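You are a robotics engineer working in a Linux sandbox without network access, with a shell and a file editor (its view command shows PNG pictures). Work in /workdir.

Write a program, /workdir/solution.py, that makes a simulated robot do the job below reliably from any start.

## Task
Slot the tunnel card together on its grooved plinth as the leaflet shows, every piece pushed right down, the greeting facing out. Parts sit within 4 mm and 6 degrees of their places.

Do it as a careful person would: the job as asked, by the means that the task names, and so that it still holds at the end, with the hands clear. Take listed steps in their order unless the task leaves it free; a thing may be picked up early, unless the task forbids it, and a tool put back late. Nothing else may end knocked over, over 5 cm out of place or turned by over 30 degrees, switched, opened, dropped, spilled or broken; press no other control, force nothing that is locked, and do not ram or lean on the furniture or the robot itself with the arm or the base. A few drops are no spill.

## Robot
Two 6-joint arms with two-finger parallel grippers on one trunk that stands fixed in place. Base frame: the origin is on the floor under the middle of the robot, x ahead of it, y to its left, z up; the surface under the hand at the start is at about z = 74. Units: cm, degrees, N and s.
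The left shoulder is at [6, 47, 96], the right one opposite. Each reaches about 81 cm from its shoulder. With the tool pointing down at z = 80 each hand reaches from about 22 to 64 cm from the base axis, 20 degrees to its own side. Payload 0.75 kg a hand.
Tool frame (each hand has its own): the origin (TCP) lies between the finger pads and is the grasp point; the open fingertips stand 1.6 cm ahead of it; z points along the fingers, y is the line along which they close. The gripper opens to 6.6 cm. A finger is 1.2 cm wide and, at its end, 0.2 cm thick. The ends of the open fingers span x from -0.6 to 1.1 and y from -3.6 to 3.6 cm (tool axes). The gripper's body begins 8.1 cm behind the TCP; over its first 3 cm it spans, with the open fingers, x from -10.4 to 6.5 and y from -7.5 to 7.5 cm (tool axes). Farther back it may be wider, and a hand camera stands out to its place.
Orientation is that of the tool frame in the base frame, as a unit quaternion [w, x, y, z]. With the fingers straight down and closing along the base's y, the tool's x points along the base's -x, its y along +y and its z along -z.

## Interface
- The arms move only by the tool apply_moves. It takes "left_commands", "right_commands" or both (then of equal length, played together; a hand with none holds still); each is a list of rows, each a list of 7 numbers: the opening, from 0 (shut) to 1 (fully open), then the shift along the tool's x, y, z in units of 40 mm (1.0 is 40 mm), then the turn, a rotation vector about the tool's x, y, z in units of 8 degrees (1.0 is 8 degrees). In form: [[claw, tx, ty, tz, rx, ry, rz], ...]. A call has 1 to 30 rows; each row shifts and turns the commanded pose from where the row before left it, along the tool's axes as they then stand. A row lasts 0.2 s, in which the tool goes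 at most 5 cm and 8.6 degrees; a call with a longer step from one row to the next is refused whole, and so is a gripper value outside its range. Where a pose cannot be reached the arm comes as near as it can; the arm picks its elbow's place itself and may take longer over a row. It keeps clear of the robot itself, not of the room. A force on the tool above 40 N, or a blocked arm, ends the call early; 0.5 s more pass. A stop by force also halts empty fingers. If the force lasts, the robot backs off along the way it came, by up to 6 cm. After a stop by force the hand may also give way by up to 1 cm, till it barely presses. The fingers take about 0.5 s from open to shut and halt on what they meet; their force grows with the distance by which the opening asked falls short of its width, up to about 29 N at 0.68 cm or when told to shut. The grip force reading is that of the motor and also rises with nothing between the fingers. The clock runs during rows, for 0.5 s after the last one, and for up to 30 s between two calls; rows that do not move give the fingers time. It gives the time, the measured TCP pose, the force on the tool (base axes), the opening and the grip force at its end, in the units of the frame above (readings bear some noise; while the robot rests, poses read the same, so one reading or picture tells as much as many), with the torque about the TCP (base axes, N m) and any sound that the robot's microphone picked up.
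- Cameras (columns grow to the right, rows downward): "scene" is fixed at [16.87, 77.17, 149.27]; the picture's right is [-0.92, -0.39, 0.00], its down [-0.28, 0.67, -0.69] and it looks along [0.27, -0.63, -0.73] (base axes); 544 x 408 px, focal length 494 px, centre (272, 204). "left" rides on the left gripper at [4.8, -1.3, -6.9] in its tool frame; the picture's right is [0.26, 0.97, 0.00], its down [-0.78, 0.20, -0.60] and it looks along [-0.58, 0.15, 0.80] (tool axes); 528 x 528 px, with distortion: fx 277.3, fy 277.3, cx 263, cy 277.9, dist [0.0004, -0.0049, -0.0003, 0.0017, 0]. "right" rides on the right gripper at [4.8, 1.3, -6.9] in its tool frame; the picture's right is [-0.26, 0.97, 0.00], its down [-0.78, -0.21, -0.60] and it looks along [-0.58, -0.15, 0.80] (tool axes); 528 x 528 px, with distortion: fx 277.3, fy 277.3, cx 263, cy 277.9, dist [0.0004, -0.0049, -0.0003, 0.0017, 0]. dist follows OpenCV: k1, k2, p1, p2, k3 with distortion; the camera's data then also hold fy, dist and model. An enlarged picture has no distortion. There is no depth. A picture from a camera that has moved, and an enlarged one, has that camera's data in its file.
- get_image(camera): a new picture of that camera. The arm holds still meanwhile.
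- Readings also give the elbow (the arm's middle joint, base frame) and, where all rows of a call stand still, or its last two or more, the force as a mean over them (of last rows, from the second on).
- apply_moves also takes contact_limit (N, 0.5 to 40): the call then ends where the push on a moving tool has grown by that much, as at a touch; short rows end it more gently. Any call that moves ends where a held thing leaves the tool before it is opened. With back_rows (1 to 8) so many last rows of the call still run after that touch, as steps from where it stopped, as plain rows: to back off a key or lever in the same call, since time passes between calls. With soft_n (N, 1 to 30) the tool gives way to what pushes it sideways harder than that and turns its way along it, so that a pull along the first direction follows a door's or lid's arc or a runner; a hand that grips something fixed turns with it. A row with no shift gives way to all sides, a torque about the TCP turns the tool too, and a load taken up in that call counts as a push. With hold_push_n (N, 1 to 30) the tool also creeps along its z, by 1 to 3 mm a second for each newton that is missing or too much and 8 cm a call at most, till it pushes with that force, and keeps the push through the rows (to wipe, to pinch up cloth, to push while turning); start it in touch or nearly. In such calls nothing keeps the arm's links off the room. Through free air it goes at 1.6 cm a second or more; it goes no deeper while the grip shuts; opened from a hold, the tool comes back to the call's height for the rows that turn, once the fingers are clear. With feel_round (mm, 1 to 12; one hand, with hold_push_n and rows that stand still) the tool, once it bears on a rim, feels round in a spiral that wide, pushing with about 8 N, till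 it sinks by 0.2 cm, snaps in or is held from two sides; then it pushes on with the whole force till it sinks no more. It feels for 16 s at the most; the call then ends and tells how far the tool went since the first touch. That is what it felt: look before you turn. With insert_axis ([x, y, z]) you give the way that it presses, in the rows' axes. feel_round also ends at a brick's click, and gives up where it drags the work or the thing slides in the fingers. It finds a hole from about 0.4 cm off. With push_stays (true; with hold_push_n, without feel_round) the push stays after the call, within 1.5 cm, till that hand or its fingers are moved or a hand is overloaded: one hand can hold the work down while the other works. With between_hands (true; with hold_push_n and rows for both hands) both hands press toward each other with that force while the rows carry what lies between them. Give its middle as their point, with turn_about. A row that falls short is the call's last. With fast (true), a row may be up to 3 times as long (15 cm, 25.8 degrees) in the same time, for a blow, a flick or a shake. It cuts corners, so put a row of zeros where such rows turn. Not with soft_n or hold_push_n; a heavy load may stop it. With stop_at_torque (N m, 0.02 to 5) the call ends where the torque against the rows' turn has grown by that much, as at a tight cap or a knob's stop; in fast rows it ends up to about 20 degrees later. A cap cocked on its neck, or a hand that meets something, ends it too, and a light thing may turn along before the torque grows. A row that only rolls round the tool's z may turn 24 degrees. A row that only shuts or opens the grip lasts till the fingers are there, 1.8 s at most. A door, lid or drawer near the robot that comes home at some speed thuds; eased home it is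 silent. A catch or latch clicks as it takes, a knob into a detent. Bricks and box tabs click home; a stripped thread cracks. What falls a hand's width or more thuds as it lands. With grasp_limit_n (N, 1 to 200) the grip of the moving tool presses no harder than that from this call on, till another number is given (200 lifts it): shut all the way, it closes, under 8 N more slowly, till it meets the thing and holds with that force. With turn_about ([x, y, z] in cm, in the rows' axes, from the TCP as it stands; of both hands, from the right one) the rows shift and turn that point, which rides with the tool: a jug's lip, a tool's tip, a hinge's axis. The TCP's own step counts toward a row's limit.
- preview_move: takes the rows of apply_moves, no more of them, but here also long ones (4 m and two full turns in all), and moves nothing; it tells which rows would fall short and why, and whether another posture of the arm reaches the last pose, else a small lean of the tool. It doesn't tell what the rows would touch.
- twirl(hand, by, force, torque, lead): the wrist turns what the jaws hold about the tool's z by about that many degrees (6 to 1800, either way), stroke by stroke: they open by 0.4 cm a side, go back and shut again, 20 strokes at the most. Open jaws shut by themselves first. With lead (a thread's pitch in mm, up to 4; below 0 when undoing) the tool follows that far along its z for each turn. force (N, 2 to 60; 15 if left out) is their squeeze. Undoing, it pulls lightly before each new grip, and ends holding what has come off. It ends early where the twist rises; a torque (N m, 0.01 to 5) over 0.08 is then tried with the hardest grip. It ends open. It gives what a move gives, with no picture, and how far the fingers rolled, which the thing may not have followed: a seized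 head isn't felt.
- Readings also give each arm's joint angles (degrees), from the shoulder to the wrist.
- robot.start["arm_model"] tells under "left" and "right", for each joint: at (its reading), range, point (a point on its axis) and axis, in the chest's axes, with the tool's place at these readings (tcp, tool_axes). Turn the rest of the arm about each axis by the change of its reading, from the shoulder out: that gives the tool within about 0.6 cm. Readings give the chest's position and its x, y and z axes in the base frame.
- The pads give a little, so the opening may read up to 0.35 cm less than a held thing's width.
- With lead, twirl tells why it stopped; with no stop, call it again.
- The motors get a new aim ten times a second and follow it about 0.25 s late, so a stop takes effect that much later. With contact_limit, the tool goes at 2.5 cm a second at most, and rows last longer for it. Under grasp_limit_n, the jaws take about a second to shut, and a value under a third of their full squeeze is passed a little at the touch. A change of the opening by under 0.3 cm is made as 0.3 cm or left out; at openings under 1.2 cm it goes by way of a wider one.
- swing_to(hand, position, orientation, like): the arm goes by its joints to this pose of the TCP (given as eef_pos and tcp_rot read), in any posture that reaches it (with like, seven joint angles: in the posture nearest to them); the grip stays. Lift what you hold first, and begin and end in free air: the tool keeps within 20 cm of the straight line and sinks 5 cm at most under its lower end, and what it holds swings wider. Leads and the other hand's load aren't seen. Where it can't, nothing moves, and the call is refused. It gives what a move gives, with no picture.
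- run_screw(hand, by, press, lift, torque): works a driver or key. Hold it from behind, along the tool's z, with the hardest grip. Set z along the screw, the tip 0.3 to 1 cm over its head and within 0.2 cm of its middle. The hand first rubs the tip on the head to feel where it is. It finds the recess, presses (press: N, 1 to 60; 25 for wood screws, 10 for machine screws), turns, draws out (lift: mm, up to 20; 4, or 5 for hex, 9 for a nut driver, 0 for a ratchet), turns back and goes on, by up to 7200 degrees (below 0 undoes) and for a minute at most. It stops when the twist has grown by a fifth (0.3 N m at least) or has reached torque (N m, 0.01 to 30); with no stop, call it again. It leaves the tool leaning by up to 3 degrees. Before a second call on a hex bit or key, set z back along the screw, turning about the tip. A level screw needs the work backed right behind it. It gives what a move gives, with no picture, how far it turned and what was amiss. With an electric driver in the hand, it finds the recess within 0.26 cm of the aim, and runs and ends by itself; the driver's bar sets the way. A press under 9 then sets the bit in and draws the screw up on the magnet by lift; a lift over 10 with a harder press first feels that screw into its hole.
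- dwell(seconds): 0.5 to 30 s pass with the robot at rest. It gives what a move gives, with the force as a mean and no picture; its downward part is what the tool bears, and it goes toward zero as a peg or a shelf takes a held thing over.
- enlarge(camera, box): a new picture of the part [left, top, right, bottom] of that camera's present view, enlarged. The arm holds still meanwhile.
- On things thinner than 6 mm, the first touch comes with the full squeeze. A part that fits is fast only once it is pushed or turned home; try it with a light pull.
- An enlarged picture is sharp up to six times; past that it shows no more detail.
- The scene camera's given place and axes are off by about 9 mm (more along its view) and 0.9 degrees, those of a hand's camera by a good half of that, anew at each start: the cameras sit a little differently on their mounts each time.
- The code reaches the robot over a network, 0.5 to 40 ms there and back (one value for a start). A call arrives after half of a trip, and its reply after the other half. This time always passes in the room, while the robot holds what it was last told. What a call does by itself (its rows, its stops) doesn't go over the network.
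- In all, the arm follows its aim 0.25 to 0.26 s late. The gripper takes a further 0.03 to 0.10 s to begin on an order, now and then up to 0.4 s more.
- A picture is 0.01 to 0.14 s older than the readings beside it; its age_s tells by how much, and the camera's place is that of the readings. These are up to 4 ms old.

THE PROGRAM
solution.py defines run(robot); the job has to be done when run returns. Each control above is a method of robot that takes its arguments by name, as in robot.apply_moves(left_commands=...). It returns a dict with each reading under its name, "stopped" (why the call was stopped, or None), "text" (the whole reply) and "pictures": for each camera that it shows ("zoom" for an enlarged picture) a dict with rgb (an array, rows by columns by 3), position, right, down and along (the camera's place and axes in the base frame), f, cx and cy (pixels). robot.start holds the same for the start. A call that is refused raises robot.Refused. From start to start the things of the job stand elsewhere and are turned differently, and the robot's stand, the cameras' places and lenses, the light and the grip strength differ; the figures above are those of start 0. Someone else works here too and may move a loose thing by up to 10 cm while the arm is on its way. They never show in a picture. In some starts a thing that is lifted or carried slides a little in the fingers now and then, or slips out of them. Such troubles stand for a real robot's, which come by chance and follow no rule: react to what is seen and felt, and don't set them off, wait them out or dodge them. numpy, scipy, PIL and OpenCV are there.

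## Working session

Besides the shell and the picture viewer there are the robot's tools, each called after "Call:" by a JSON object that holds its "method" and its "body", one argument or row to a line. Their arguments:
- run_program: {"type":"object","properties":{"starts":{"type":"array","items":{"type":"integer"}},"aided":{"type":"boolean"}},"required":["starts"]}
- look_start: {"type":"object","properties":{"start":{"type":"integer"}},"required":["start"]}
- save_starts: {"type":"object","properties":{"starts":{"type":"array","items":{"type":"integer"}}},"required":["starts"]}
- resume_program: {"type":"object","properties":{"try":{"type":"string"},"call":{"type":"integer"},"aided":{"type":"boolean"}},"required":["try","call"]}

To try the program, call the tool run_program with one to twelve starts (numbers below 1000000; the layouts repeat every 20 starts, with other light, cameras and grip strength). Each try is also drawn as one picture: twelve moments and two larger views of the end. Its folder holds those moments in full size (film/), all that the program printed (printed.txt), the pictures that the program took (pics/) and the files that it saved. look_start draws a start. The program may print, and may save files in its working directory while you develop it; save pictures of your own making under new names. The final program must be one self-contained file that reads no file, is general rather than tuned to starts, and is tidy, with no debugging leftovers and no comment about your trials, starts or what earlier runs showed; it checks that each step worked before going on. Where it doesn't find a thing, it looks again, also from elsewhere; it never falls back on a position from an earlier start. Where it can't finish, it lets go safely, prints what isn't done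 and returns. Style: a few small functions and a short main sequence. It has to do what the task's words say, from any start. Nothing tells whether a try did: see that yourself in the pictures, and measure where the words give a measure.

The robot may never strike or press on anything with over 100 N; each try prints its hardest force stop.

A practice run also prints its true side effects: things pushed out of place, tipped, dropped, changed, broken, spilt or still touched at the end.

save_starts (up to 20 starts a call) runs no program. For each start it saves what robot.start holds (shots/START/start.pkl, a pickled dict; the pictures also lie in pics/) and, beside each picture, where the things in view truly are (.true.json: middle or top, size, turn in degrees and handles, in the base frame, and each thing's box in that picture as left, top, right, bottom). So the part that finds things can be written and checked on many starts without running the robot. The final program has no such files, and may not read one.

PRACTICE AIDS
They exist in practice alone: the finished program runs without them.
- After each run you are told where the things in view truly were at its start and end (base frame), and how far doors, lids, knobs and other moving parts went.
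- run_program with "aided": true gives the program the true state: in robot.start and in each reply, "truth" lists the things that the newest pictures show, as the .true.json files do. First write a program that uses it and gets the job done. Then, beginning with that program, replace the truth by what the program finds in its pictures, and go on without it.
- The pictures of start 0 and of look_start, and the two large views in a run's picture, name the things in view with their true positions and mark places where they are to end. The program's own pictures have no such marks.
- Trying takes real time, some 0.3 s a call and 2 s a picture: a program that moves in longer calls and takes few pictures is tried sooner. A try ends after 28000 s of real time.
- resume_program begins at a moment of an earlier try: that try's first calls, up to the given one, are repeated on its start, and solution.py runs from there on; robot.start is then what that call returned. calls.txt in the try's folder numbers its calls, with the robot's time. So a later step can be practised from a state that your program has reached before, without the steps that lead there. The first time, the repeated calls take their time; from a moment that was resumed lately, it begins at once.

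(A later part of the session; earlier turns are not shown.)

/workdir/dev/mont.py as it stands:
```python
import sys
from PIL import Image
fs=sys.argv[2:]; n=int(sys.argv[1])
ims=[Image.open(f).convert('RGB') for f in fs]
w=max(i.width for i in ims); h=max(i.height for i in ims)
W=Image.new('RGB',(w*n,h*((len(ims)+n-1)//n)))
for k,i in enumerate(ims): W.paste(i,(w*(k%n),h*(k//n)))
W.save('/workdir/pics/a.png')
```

```bash
cd /workdir; ls; ls src dev runs; wc -l src/*.py; cat src/a_base.py src/b_arm.py
```

```text
dev
lay.py
lay.txt
lay2.py
pics
runs
shots
solution.py
src
start0
dev:
cal0.pkl
cal13.pkl
cal3.pkl
e1.py
e2.py
e3.py
e4.py
e5.py
lib0.py
lib1.py
m1.py
m2.py
m3.py
m4.py
mont.py
pl.pkl
t1.py
vis0.py
vis1.py

runs:
002_start1
003_start0
004_start0
005_start0
006_start0
007_start0
007_start13
007_start3
008_start3
009_start3

src:
a_base.py
b_arm.py
c_vision.py
d_plinth.py
   80 src/a_base.py
  125 src/b_arm.py
  125 src/c_vision.py
   64 src/d_plinth.py
  394 total
"""Slots the tunnel card together on its plinth, in the leaflet's order.

Units are cm and degrees; poses are 4 x 4 matrices.
"""
from dataclasses import dataclass

import cv2
import numpy as np
from numpy.linalg import inv, norm
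from scipy.optimize import least_squares, linear_sum_assignment
from scipy.spatial import ConvexHull
from scipy.spatial.transform import Rotation


class Trouble(Exception):
    """A step that could not be done."""


# ---------------------------------------------------------------- poses

def pose(axes, place=(0, 0, 0)):
    out = np.eye(4)
    out[:3, :3], out[:3, 3] = axes, place
    return out


def shift(x=0.0, y=0.0, z=0.0):
    return pose(np.eye(3), (x, y, z))


def turn(axis, degrees):
    i, j = {"x": (1, 2), "y": (2, 0), "z": (0, 1)}[axis]
    c, s = np.cos(np.radians(degrees)), np.sin(np.radians(degrees))
    out = np.eye(4)
    out[i, i], out[i, j], out[j, i], out[j, j] = c, -s, s, c
    return out


def twist(v):
    """The pose of a shift v[:3] and a rotation vector v[3:]."""
    return pose(Rotation.from_rotvec(v[3:6], degrees=True).as_matrix(), v[:3])


def untwist(T):
    return np.r_[T[:3, 3], Rotation.from_matrix(T[:3, :3]).as_rotvec(degrees=True)]


def apply(T, points):
    return np.asarray(points, float) @ T[:3, :3].T + T[:3, 3]


def heading(T):
    return np.degrees(np.arctan2(T[1, 0], T[0, 0]))


def level(T, height):
    """T laid flat at a height."""
    return shift(T[0, 3], T[1, 3], height) @ turn("z", heading(T))


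def wrap(degrees):
    return (degrees + 180) % 360 - 180


def between(start, end, step, swing=7.0):
    """Poses along the straight way from start to end, without the start."""
    way = untwist(inv(start) @ end)
    count = max(1, int(np.ceil(max(norm(way[:3]) / step, norm(way[3:]) / swing))))
    return [start @ twist(way * k / count) for k in range(1, count + 1)]


def solid(corners):
    """The planes that bound a convex body."""
    return ConvexHull(corners).equations


def block(low, high):
    return np.array([(x, y, z) for x in (low[0], high[0]) for y in (low[1], high[1])
                     for z in (low[2], high[2])], float)


# ---------------------------------------------------------------- the arms

ELBOW, FOREARM, HAND = np.array([5.95, 0, 30.0]), 30.0, 19.98
JOINT_LOW = np.array([-170, -99, 25, -150, 12, -168])
JOINT_HIGH = np.array([170, 67, 172, 150, 121, 168])
CAMERA_TWIST = {"left": (4.763, -1.269, -6.9, -31.16, -23.98, 72.4),
                "right": (4.763, 1.269, -6.9, -25.69, -33.35, 100.77)}
FULL_OPENING = 6.6
FINGER = np.array([(x, y, z) for z, xs, ys in ((1.65, (-0.65, 0.7), (-0.05, 0.2)),
                                               (-3.7, (-2.3, 2.2), (0.2, 2.7)),
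                                               (-5.7, (-3.1, 3.2), (0.3, 3.0))) for x in xs for y in ys])
DOWN = turn("y", 180)


class Arm:
    """One arm. Its poses are true ones: the readings put right by self.errors, which holds
    the twist of its stand, the offsets of its six joints and the twist of its camera."""

    def __init__(self, robot, side):
        self.robot, self.side, self.sign = robot, side, 1 if side == "right" else -1
        model = robot.start["arm_model"][side]
        self.shoulder = np.add(model["point"][1], np.round(robot.start["chest position"], 1))
        self.mount = twist(np.array(CAMERA_TWIST[side]))
        self.errors = np.zeros(18)
        self.take(robot.start)
        self.aim = self.joints
        self.opening = self.width

    def forward(self, q):
        upper = turn("z", self.sign * q[0]) @ turn("y", q[1])
        wrist = turn("z", self.sign * q[3]) @ turn("y", q[4]) @ turn("z", self.sign * q[5])
        return (shift(*self.shoulder) @ upper @ shift(*ELBOW) @ turn("y", q[2]) @ shift(z=FOREARM)
                @ wrist @ shift(z=HAND))

    def inverse(self, T):
        w = apply(T, (0, 0, -HAND)) - self.shoulder
        upper, crank = norm(ELBOW), np.degrees(np.arctan2(ELBOW[0], ELBOW[2]))
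        bend = np.arccos(np.clip((w @ w - upper ** 2 - FOREARM ** 2) / (2 * upper * FOREARM), -1, 1))
        swing = np.degrees(np.arctan2(w[1], w[0]))
        lean = np.degrees(np.arctan2(norm(w[:2]), w[2])
                          - np.arctan2(FOREARM * np.sin(bend), upper + FOREARM * np.cos(bend)))
        W = (turn("z", swing) @ turn("y", lean + np.degrees(bend))).T @ T
        roll, pitch, spin = np.degrees([np.arctan2(W[1, 2], W[0, 2]), np.arccos(np.clip(W[2, 2], -1, 1)),
                                        np.arctan2(W[2, 1], -W[2, 0])])
        return np.array([self.sign * swing, lean - crank, np.degrees(bend) + crank,
                         self.sign * roll, pitch, self.sign * spin])

    def tool_at(self, q, errors=None):
        errors = self.errors if errors is None else errors
        return twist(errors[:6]) @ self.forward(q + errors[6:12])

    def camera_at(self, q, errors=None):
        errors = self.errors if errors is None else errors
        return self.tool_at(q, errors) @ self.mount @ twist(errors[12:])

    def joints_for(self, T):
        return self.inverse(inv(twist(self.errors[:6])) @ T) - self.errors[6:12]

    def reaches(self, T, margin=0.0):
        q = self.joints_for(T)
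        return bool(np.all(q > JOINT_LOW + margin) and np.all(q < JOINT_HIGH - margin))

    @property
    def tool(self):
        return self.tool_at(self.joints)

    def fingers(self):
        half = self.width / 2
        return [solid(apply(self.tool, (FINGER + (0, half, 0)) * (1, side, 1))) for side in (1, -1)]

    def take(self, reply):
        """Keeps a reply's readings."""
        w, x, y, z = reply[self.side + "_tcp_rot"]
        self.joints = self.inverse(pose(Rotation.from_quat((x, y, z, w)).as_matrix(), reply[self.side + "_eef_pos"]))
        self.width = reply[self.side + "_width"]
        self.force = np.array(reply[self.side + "_wrist_force"])
        self.reply = reply

    def play(self, aims, **options):
        """Runs through joint aims, one a row. Tells whether it got through without a stop."""
        rows, last = [], self.forward(self.aim)
        for aim in aims:
            for T in between(last, self.forward(aim), 4.8, 8.4):
                way, last = untwist(inv(last) @ T), T
                rows.append([min(1.0, self.opening / FULL_OPENING), *(way[:3] / 4).tolist(), *(way[3:] / 8).tolist()])
        for first in range(0, len(rows), 30):
            reply = self.robot.apply_moves(**{self.side + "_commands": rows[first:first + 30]}, **options)
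            self.take(reply)
            if reply["stopped"]:
                self.aim = self.joints
                return False
        self.aim = aims[-1]
        return True

    def move(self, *poses, step=3.0, rest=0):
        """Goes through poses on straight lines, by step cm a row."""
        aims, last = [], self.tool_at(self.aim)
        for goal in poses:
            if not self.reaches(goal):
                raise Trouble(f"the {self.side} arm does not reach {goal[:3, 3].round(1)}")
            aims += [self.joints_for(T) for T in between(last, goal, step)]
            last = goal
        return self.play(aims + aims[-1:] * rest)

    def grip(self, opening):
        self.opening = opening
        self.play([self.aim] * 2)

    def look(self, points, margin=1.0):
        """An enlarged picture that holds these points, as far as the camera sees them."""
        lens = self.robot.start["pictures"][self.side]
        size = lens["rgb"].shape[0]
        seen = apply(inv(self.camera_at(self.joints)), points)
        depth = np.maximum(seen[:, 2:], 2.0)
        pixels = np.clip(lens["f"] * seen[:, :2] / depth + (lens["cx"], lens["cy"]), 0, size)
        half = np.clip(np.ptp(pixels, axis=0).max() / 2 + margin * lens["f"] / np.median(depth), size / 12, size / 2)
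        middle = np.clip((pixels.min(0) + pixels.max(0)) / 2, half, size - half)
        box = [int(v) for v in np.r_[middle - half, middle + half]]
        picture = self.robot.enlarge(camera=self.side, box=box)["pictures"]["zoom"]
        read = pose(Rotation.from_matrix(np.c_[picture["right"], picture["down"], picture["along"]]).as_matrix(),
                    picture["position"])
        self.joints = self.inverse(read @ inv(self.mount))
        return View(picture, self.camera_at(self.joints), self.joints, self.fingers())
```

```bash
cd /workdir; cat src/c_vision.py src/d_plinth.py; cat dev/t1.py
```

```text
# ---------------------------------------------------------------- fitting shapes to pictures

class View:
    """A picture without distortion, its camera's pose and the bodies that block its sight."""

    def __init__(self, picture, camera, joints=None, blockers=()):
        self.rgb = picture["rgb"].astype(np.float32)
        self.f, self.centre = picture["f"], np.array([picture["cx"], picture["cy"]]) - 0.5
        self.camera, self.joints, self.blockers = camera, joints, list(blockers)

    def pixels(self, points):
        seen = apply(inv(self.camera), points)
        return self.f * seen[..., :2] / np.maximum(seen[..., 2:], 1e-3) + self.centre

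    def colours(self, pixels):
        """The colours at an array of pixels; nan outside the picture."""
        pixels = np.clip(pixels, -9, 9999).astype(np.float32)
        return cv2.remap(self.rgb, pixels[..., 0], pixels[..., 1], cv2.INTER_LINEAR, borderValue=(np.nan,) * 3)

    def sees(self, points, blockers=()):
        pixels, eye = self.pixels(points), self.camera[:3, 3]
        free = np.all((pixels > 4) & (pixels < np.array(self.rgb.shape[1::-1]) - 5), axis=1)
        for planes in [*self.blockers, *blockers]:
            slope = (points - eye) @ planes[:, :3].T + 1e-12
            cut = -(planes[:, :3] @ eye + planes[:, 3]) / slope
            enter, leave = np.where(slope < 0, cut, 0).max(1), np.where(slope > 0, cut, 1).min(1)
            free &= enter >= np.minimum(leave, 1)
        return free

    def plan(self, T, half, scale):
        """The picture laid onto the plane z = 0 of T, scale pixels a cm; half gives its half sizes."""
        x, y = np.meshgrid(*[(np.arange(2 * h * scale) + 0.5) / scale - h for h in half])
        return self.colours(self.pixels(apply(T, np.dstack([x, y, 0 * x]))))


def edge(start, end, spacing, dark=0.0, weight=1.0):
    """Points along a straight edge: rows of place, direction, dark side and weight.
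    dark is 1 where the darker side lies to the left seen from above, 0 where it is not known."""
    start, way = np.array(start, float), np.subtract(end, start)
    count = max(1, round(norm(way) / spacing))
    places = start + (np.arange(count)[:, None] + 0.5) / count * way
    return np.c_[places, np.tile([*(way / norm(way)), dark, weight], (count, 1))]


def scan(view, T, edges, reach, blockers):
    """Reads the contrast across each visible edge point, reach pixels to both sides, in half pixels.
    Gives it with the points' weights and their motion across the edge for a twist of T."""
    edges = edges[view.sees(apply(T, edges[:, :3]), blockers)]
    if not len(edges):
        return np.zeros((0, 4 * reach + 5)), np.zeros(0), np.zeros((0, 6))
    at = view.pixels(apply(T, edges[:, :3]))
    along = view.pixels(apply(T, edges[:, :3] + 0.01 * edges[:, 3:6])) - at
    along /= norm(along, axis=1, keepdims=True) + 1e-12
    across = along[:, ::-1] * (-1, 1)
    line = at[:, None] + np.arange(-reach - 1.5, reach + 1.6, 0.5)[None, :, None] * across[:, None]
    colours = sum(view.colours(line + k * along[:, None]) for k in (-1, 0, 1)) / 3
    change = (colours[:, 2:] - colours[:, :-2]) / np.sqrt(colours[:, 1:-1].mean(2, keepdims=True) + 20)
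    contrast = np.where(edges[:, 6:7] == 0, norm(change, axis=2), change.sum(2) * edges[:, 6:7] / 1.7)
    contrast = cv2.GaussianBlur(np.nan_to_num(contrast).clip(0), (5, 1), 1.0)
    local = inv(view.camera) @ T
    seen = apply(local, edges[:, :3])
    pull = np.c_[across, -(across * seen[:, :2]).sum(1) / seen[:, 2]] * view.f / seen[:, 2:] @ local[:3, :3]
    return contrast, edges[:, 7], np.c_[pull, np.radians(np.cross(edges[:, :3], pull))]


def scan_all(views, shape, T, reach, blockers):
    parts = [scan(v, T, shape.edges(apply(inv(T), v.camera[:3, 3])), reach, blockers) for v in views]
    return [np.concatenate(part) for part in zip(*parts)]


def best_twist(contrast, weight, motion, spread):
    """Searches twists of about this spread for the one that lays most points on edges."""
    rng = np.random.default_rng(0)
    middle, rows = contrast.shape[1] // 2, np.arange(len(contrast))
    peaks = np.minimum(contrast, 1.5) * (contrast >= cv2.dilate(contrast, np.ones((1, 5))))
    tries = rng.normal(size=(2000, 6)) * spread
    for blur in np.geomspace(max(middle / 10, 2), 1.5, 5):
        merit = peaks
        for gap in range(1, int(2 * blur) + 1):
            merit = np.maximum(merit, cv2.dilate(peaks, np.ones((1, 2 * gap + 1))) * np.exp(-(gap / blur) ** 2 / 2))
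        cells = np.clip(np.rint(middle + 2 * tries @ motion.T).astype(int), 0, 2 * middle)
        score = merit[rows, cells] @ weight / weight.sum() - 0.004 * ((tries / spread) ** 2).sum(1)
        best = tries[np.argsort(-score)[:40]]
        stiffness = motion.T @ motion / len(motion) * (6 / blur) ** 2 + np.diag(9 / spread ** 2)
        tries = np.repeat(best, 30, axis=0)
        tries += rng.normal(size=tries.shape) @ np.linalg.cholesky(inv(stiffness)).T
        tries[:len(best)] = best
    return best[0]


@dataclass
class Fit:
    pose: np.ndarray
    share: float          # the share of the visible edge points that lie on edges in the pictures
    support: float        # how many points do
    stiffness: np.ndarray  # the inverse covariance of the pose's twist


def fit(views, shape, guess, spread, blockers=()):
    """Fits a shape's edges to the views, from a guess that is off by about the twist spread."""
    spread, T = np.array(spread, float), guess
    _, weight, motion = scan_all(views, shape, T, 1, blockers)
    if len(weight) < 8:
        return Fit(guess, 0.0, 0.0, np.diag(spread ** -2))
    reach = int(np.clip(2.5 * np.percentile(norm(motion * spread, axis=1), 80), 4, 70))
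    T = T @ twist(best_twist(*scan_all(views, shape, T, reach, blockers), spread))
    for reach, tolerance in ((3, 2.0), (2, 1.0), (2, 0.6)):
        contrast, weight, motion = scan_all(views, shape, T, reach, blockers)
        if len(weight) < 8:
            return Fit(guess, 0.0, 0.0, np.diag(spread ** -2))
        rows, top = np.arange(len(weight)), contrast[:, 1:-1].argmax(1) + 1
        before, peak, after = (contrast[rows, top + k] for k in (-1, 0, 1))
        found = (peak > 0.3) & (peak >= before) & (peak >= after)
        offset = (top - contrast.shape[1] // 2 + (before - after) / (2 * (before - 2 * peak + after) - 1e-9) * found) / 2
        drift, step = untwist(inv(guess) @ T), np.zeros(6)
        for _ in range(4):
            miss = offset - motion @ step
            trust = found * weight / (1 + (miss / tolerance) ** 2) ** 2
            stiffness = motion.T @ (motion * trust[:, None]) + np.diag(spread ** -2)
            step = np.linalg.solve(stiffness, motion.T @ (trust * offset) - drift / spread ** 2)
        T = T @ twist(step)
    support = weight @ (found & (abs(miss) < 0.8))
    return Fit(T, support / weight.sum(), support, stiffness)


# ---------------------------------------------------------------- the plinth

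GROOVE_HALF = 0.123


class Plinth:
    """Origin in the middle of the top, x along the grooves, y to the back."""
    half, height = np.array([8.0, 7.5]), 2.4
    grooves = [(0, 5.8 - 2 * k, 6.57) for k in range(5)] + [(-5.3, -4.2, 0.85), (5.3, -4.2, 0.85), (0, -6.2, 3.655)]
    corners = np.array([(-8, -7.5, 0), (8, -7.5, 0), (8, 7.5, 0), (-8, 7.5, 0)], float)

    def __init__(self, filled=()):
        """filled lists the grooves that hold a piece."""
        parts = []
        for index, (x, y, half) in enumerate(self.grooves):
            if index not in filled:
                c = np.array([(-half, -GROOVE_HALF, 0), (half, -GROOVE_HALF, 0),
                              (half, GROOVE_HALF, 0), (-half, GROOVE_HALF, 0)]) + (x, y, 0)
                parts += [edge(c[k - 1], c[k], 0.7, dark=1, weight=1 if k % 2 else 3) for k in range(4)]
        for a, b in zip(self.corners, np.roll(self.corners, 1, axis=0)):
            parts.append(edge(a + 0.05 * (b - a), b + 0.05 * (a - b), 0.6))
        self.points = np.vstack(parts)

    def edges(self, eye):
        return self.points


def plinth_patterns(scale):
    """What the plinth's top looks like from above: where it is brown, and where it has dark lines."""
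    x, y = np.meshgrid(*[(np.arange(24 * scale) + 0.5) / scale - 12] * 2)
    top = (abs(x) < Plinth.half[0]) & (abs(y) < Plinth.half[1])
    rim = (abs(x) < Plinth.half[0] + 1.5) & (abs(y) < Plinth.half[1] + 1.5) & ~top
    lines = sum((abs(x - a) < half) & (abs(y - b) < 0.2) for a, b, half in Plinth.grooves)
    lines = cv2.GaussianBlur(lines.astype(np.float32), (0, 0), 0.2 * scale)
    return ((top / top.sum() - 0.5 * rim / rim.sum()).astype(np.float32),
            (lines / lines.sum() - top / top.sum()).astype(np.float32))


def detect_plinth(view, near, half, shape, spread, blockers=()):
    """Searches the level of the point near, half cm to each side of it, for the plinth."""
    scale = 6
    colours = np.nan_to_num(view.plan(shift(*near), (half + 12, half + 12), scale), nan=50) + 6
    smooth = cv2.morphologyEx(colours, cv2.MORPH_CLOSE, np.ones((5, 5)))
    brown = np.clip((np.log(smooth[..., 0] / smooth[..., 2]) - 0.1) / 0.2, 0, 1)
    dark = np.clip(np.log(smooth.sum(2) / colours.sum(2)) / 0.6, 0, 1) * brown
    top, lines = plinth_patterns(scale)
    hits = []
    for angle in range(0, 360, 4):
        spin = cv2.getRotationMatrix2D((12 * scale - 0.5,) * 2, -angle, 1)
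        score = (cv2.matchTemplate(brown, cv2.warpAffine(top, spin, top.shape), cv2.TM_CCORR)
                 + 3 * cv2.matchTemplate(dark, cv2.warpAffine(lines, spin, top.shape), cv2.TM_CCORR))
        _, value, _, place = cv2.minMaxLoc(score)
        hits.append((value, angle, place))
    _, angle, place = max(hits)
    guess = shift(*near) @ shift(*(np.array(place) / scale - half)) @ turn("z", angle)
    fits = []
    for quarter, y in ((0, 0), (2, 0), (0, 1.5), (0, -1.5), (2, 1.5), (2, -1.5), (1, 0), (3, 0)):
        T = guess @ turn("z", 90 * quarter) @ shift(y=y)
        fits.append(fit([view], shape, fit([view], shape, T, spread, blockers).pose, np.array(spread) / 2, blockers))
        if fits[-1].share > 0.9:
            break
    return max(fits, key=lambda f: f.share)

import sys,glob,pickle,time
src=''.join(open(f).read() for f in sorted(glob.glob('/workdir/src/[a-d]_*.py'))); exec(src)
np.set_printoptions(precision=2, suppress=True, linewidth=170)
class Rb: pass
for st in (0,3):
    rb=Rb(); rb.start=pickle.load(open(f'/workdir/shots/{st}/start.pkl','rb'))
    arms={'l':Arm(rb,'left'),'r':Arm(rb,'right')}
    old=pickle.load(open(f'/workdir/dev/cal{st}.pkl','rb')); out=[]; t0=time.time()
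    for o in old[::2]:
        d=pickle.load(open(o['f'],'rb')); p=d['p']; a=arms[o['f'][-7]]
        C=pose(Rotation.from_matrix(np.c_[p['right'],p['down'],p['along']]).as_matrix(),p['position']); a.joints=a.inverse(C@inv(a.mount))
        v=View(p,a.camera_at(a.joints),a.joints,a.fingers())
        F=detect_plinth(v,(*o['tr']['centre'][:2],77.5),8,Plinth(),(.5,.5,1,3,3,2))
        out.append((F.share,o['q'],norm(untwist(inv(o['T'])@inv(v.camera)@F.pose)[:3])))
    print(time.time()-t0); print(np.array(out).T)
```

View /workdir/start0/pics/000_scene.png

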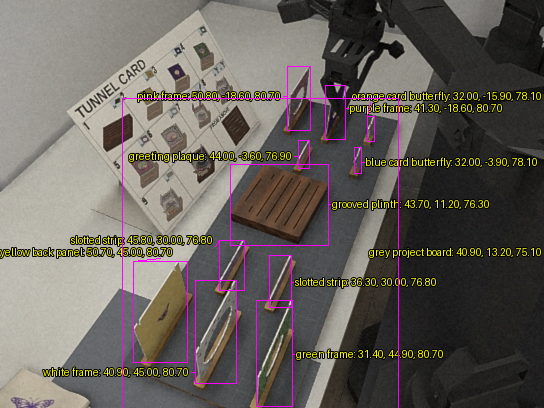

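```bash
cd /workdir; ls runs/005_start0 runs/006_start0 runs/004_start0; cat dev/lib1.py; cat shots/0/*.true.json | head -c 3000; ls shots/0
```

```text
runs/004_start0:
a.pkl
a.png
b.pkl
b.png
b00.pkl
b00.png
b01.pkl
b01.png
b02.pkl
b02.png
b10.pkl
b10.png
b11.pkl
b11.png
b12.pkl
b12.png
b20.pkl
b20.png
b21.pkl
b21.png
b22.pkl
b22.png
calls.txt
film
film.png
pics
printed.txt
s.pkl
s.png
solution.py

runs/005_start0:
blue_f.pkl
blue_f.png
calls.txt
film
film.png
grip_front.pkl
grip_front.png
grip_front2.pkl
grip_front2.png
grip_front2_g.png
grip_front_g.png
grip_side.pkl
grip_side.png
grip_side2.pkl
grip_side2.png
grip_side2_g.png
orange_f.pkl
orange_f.png
pics
plaque_b.pkl
plaque_b.png
plaque_f.pkl
plaque_f.png
printed.txt
purple_f.pkl
purple_f.png
solution.py
strip_f.pkl
strip_f.png
yellow_b.pkl
yellow_b.png
yellow_f.pkl
yellow_f.png

runs/006_start0:
calls.txt
film
film.png
grip_a.pkl
grip_a.png
grip_a2.pkl
grip_a2.png
grip_a2_g.png
grip_a_g.png
grip_b.pkl
grip_b.png
grip_b2.pkl
grip_b2.png
grip_b2_g.png
grip_b_g.png
h004.pkl
h004.png
h008.pkl
h008.png
h012.pkl
h012.png
h016.pkl
h016.png
h020.pkl
h020.png
h024.pkl
h024.png
h028.pkl
h028.png
h032.pkl
h032.png
h036.pkl
h036.png
h040.pkl
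h040.png
h044.pkl
h044.png
h048.pkl
h048.png
h052.pkl
h052.png
h056.pkl
h056.png
h060.pkl
h060.png
h064.pkl
h064.png
h068.pkl
h068.png
h072.pkl
h072.png
h076.pkl
h076.png
h080.pkl
h080.png
h084.pkl
h084.png
h088.pkl
h088.png
h092.pkl
h092.png
h096.pkl
h096.png
h100.pkl
h100.png
h104.pkl
h104.png
h108.pkl
h108.png
h112.pkl
h112.png
h116.pkl
h116.png
h120.pkl
h120.png
h124.pkl
h124.png
h128.pkl
h128.png
h132.pkl
h132.png
h136.pkl
h136.png
h140.pkl
h140.png
h144.pkl
h144.png
h148.pkl
h148.png
h152.pkl
h152.png
h156.pkl
h156.png
h160.pkl
h160.png
h164.pkl
h164.png
h168.pkl
h168.png
h172.pkl
h172.png
h176.pkl
h176.png
h180.pkl
h180.png
h184.pkl
h184.png
h188.pkl
h188.png
h192.pkl
h192.png
log.pkl
pics
pl0.pkl
pl0.png
pl1.pkl
pl1.png
pl2.pkl
pl2.png
pl3.pkl
pl3.png
printed.txt
solution.py
import numpy as np, pickle, os, time
from scipy.spatial.transform import Rotation as Rot
from PIL import Image
np.set_printoptions(precision=3, suppress=True, linewidth=170)
def pose(R=np.eye(3), p=(0,0,0)):
    T=np.eye(4); T[:3,:3]=R; T[:3,3]=p; return T
def rot(axis,deg):
    return Rot.from_rotvec(np.radians(deg)*np.eye(3)['xyz'.index(axis)]).as_matrix()
inv=np.linalg.inv
DOWN=np.diag([-1.,1,-1])
def rv(R): return np.degrees(Rot.from_matrix(R).as_rotvec())
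def wrap(a): return (a+180)%360-180
LO=np.array([-175,-104,2,-175,-105,-175.]); HI=np.array([175,70,178,175,126,175.])
class Arm:
    def __init__(s,robot,side):
        s.robot=robot; s.side=side; s.r=robot.start; s.sg=1 if side=='right' else -1
        s.sh=np.array([6,-47*s.sg,96.]); s.L1=np.hypot(30,5.95); s.off=np.degrees(np.arctan2(5.95,30)); s.L2=30; s.L3=19.98
        s.cmd=s.read(); s.claw=1.0 if s.r[side+'_width']>3 else 0.0
    def fk(s,q):
        A=rot('z',s.sg*q[0]); B=A@rot('y',q[1]+q[2]); R=B@rot('z',s.sg*q[3])@rot('y',q[4])@rot('z',s.sg*q[5])
        return pose(R,s.sh+s.L1*(A@rot('y',q[1]+s.off))[:,2]+s.L2*B[:,2]+s.L3*R[:,2])
    def ik(s,T):
        w=T[:3,3]-s.L3*T[:3,2]-s.sh; d=np.linalg.norm(w)
        c=(d*d-s.L1**2-s.L2**2)/(2*s.L1*s.L2)
        if abs(c)>=1: return None
        b=np.arccos(c); az=np.degrees(np.arctan2(w[1],w[0]))
        up=np.degrees(np.arctan2(np.hypot(w[0],w[1]),w[2])-np.arctan2(s.L2*np.sin(b),s.L1+s.L2*c))
        W=(rot('z',az)@rot('y',up+np.degrees(b))).T@T[:3,:3]
        a=np.degrees([np.arctan2(W[1,2],W[0,2]),np.arccos(W[2,2]),np.arctan2(W[2,1],-W[2,0])])
        return np.array([s.sg*az,up-s.off,np.degrees(b)+s.off,s.sg*a[0],a[1],s.sg*a[2]])
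    def read(s,r=None):
        r=r or s.r
        q=r[s.side+'_tcp_rot']
        return pose(Rot.from_quat([*q[1:],q[0]]).as_matrix(), r[s.side+'_eef_pos'])
    def joints(s): return np.delete(s.r[s.side+'_joint angles'],2)
    def play(s,Ts,pad=0,**kw):
        rows=[]
        for T in Ts:
            d=inv(s.cmd)@T; s.cmd=T.copy()
            rows.append([float(v) for v in (s.claw,*(d[:3,3]/4),*(rv(d[:3,:3])/8))])
        rows+=[[s.claw,0,0,0,0,0,0]]*pad
        for i in range(0,len(rows),30):
            s.r=s.robot.apply_moves(**{s.side+'_commands':rows[i:i+30]},**kw)
            if s.r['stopped']: print('STOP',s.r['stopped']); break
        return s.r
    def go(s,T,step=3.0,turn=7.0,pad=0,**kw):
        q=s.ik(T); assert q is not None and (q>LO).all() and (q<HI).all(),q
        d=inv(s.cmd)@T
        w=rv(d[:3,:3]); n=int(max(1,np.ceil(np.linalg.norm(d[:3,3])/step),np.ceil(np.linalg.norm(w)/turn)))
        return s.play([s.cmd@pose(Rot.from_rotvec(np.radians(w*k/n)).as_matrix(),d[:3,3]*k/n) for k in range(1,n+1)],pad,**kw)
    def goj(s,T,pad=0):
        q=s.ik(T); assert q is not None and (q>LO).all() and (q<HI).all(),q
        q0=s.ik(s.cmd); n=1
        while True:
            Ts=[s.fk(q0+(q-q0)*k/n) for k in range(n+1)]
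            ds=[inv(a)@b for a,b in zip(Ts,Ts[1:])]
            if all(np.linalg.norm(d[:3,3])<3.5 and np.linalg.norm(rv(d[:3,:3]))<8 for d in ds): break
            n+=1
        return s.play(Ts[1:],pad)
    def rep(s,tag=''):
        M=s.read()
        print(tag,'t',s.r['time'],'pos',M[:3,3],'err',M[:3,3]-s.cmd[:3,3],'lag',s.ik(s.cmd)-s.ik(M),'F',s.r[s.side+'_wrist_force'],'w',s.r[s.side+'_width'])
def save(name,r,key,extra=None):
    p=r['pictures'][key]
    pickle.dump(dict(p=p,truth=r.get('truth'),extra=extra),open(name+'.pkl','wb'))
    Image.fromarray(p['rgb']).save(name+'.png')
def project(p,X):
    d=np.asarray(X,float)-p['position']; z=d@p['along']
    return np.stack([p['cx']+p['f']*(d@p['right'])/z,p['cy']+p['f']*(d@p['down'])/z],-1)
def cam_in_tool(robot,arm):
    p=robot.start['pictures'][arm.side]
    C=pose(np.c_[p['right'],p['down'],p['along']],p['position'])
    return np.linalg.inv(arm.read(robot.start))@C
def zoom_at(robot,arm,name,X,size,extra=None):
    C=arm.read()@cam_in_tool(robot,arm); p=robot.start['pictures'][arm.side]
    v=inv(C)@np.r_[X,1]; u=np.array([p['cx'],p['cy']])+p['f']*v[:2]/v[2]; h=min(263,max(44,p['f']*size/2/v[2]))
    u=np.clip(u,h,528-h)
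    r=robot.enlarge(camera=arm.side,box=[int(u[0]-h),int(u[1]-h),int(u[0]+h),int(u[1]+h)]); save(name,r,'zoom',extra)
def thing(robot,name,k=0):
    return np.array([t for t in robot.start['truth'] if name in t['name']][k]['centre'])
pics
start.pklcat: 'shots/0/*.true.json': No such file or directory
```

```bash
cd /workdir; R=runs/005_start0; python3 dev/mont.py 3 $R/yellow_f.png $R/purple_f.png $R/strip_f.png $R/orange_f.png $R/blue_f.png $R/plaque_f.png; ls shots/0/pics; cat shots/0/pics/*scene.true.json | head -c 2500
```

```text
000_left.json
000_left.png
000_left.true.json
000_right.json
000_right.png
000_right.true.json
000_scene.json
000_scene.png
000_scene.true.json
{"time_s": 0.0, "things": [{"name": "grooved plinth", "centre": [43.7, 11.2, 76.3], "size": [16.0, 15.0, 2.4], "yaw": 87.0, "tilt": 0, "foot_top_z": [75.1, 77.5], "box": [230, 164, 328, 245]}, {"name": "yellow back panel", "centre": [50.7, 45.0, 80.7], "size": [13.0, 0.2, 11.2], "yaw": -90.0, "tilt": 0, "foot_top_z": [75.1, 86.3], "box": [133, 261, 187, 362]}, {"name": "purple frame", "centre": [41.3, -18.6, 80.7], "size": [13.0, 0.2, 11.2], "yaw": -90.0, "tilt": 3, "foot_top_z": [75.1, 86.3], "box": [325, 85, 345, 139]}, {"name": "green frame", "centre": [31.4, 44.9, 80.7], "size": [13.0, 0.2, 11.2], "yaw": -90.0, "tilt": 3, "foot_top_z": [75.1, 86.3], "box": [256, 300, 292, 406]}, {"name": "pink frame", "centre": [50.8, -18.6, 80.7], "size": [13.0, 0.2, 11.2], "yaw": -90.0, "tilt": 3, "foot_top_z": [75.1, 86.3], "box": [287, 66, 310, 130]}, {"name": "white frame", "centre": [40.9, 45.0, 80.7], "size": [13.0, 0.2, 11.2], "yaw": -90.0, "tilt": 3, "foot_top_z": [75.1, 86.3], "box": [195, 280, 236, 383]}, {"name": "slotted strip", "centre": [45.8, 30.0, 76.8], "size": [10.0, 0.2, 3.4], "yaw": -90.0,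 "tilt": 0, "foot_top_z": [75.1, 78.5], "box": [219, 240, 244, 290]}, {"name": "slotted strip", "centre": [36.3, 30.0, 76.8], "size": [10.0, 0.2, 3.4], "yaw": -90.0, "tilt": 0, "foot_top_z": [75.1, 78.5], "box": [269, 255, 291, 307]}, {"name": "orange card butterfly", "centre": [32.0, -15.9, 78.1], "size": [5.1, 0.2, 6.0], "yaw": -90.0, "tilt": 0, "foot_top_z": [75.1, 81.1], "box": [367, 116, 374, 141]}, {"name": "blue card butterfly", "centre": [32.0, -3.9, 78.1], "size": [5.1, 0.2, 6.0], "yaw": -90.0, "tilt": 0, "foot_top_z": [75.1, 81.1], "box": [354, 147, 361, 173]}, {"name": "greeting plaque", "centre": [44.0, -3.6, 76.9], "size": [7.2, 0.2, 3.6], "yaw": -90.0, "tilt": 0, "foot_top_z": [75.1, 78.7], "box": [298, 140, 309, 168]}, {"name": "grey project board", "centre": [40.9, 13.2, 75.1], "size": [80.0, 28.0, 2.2], "yaw": -90.0, "tilt": 0, "foot_top_z": [74.0, 76.2], "box": [122, 98, 398, 408]}]}
```

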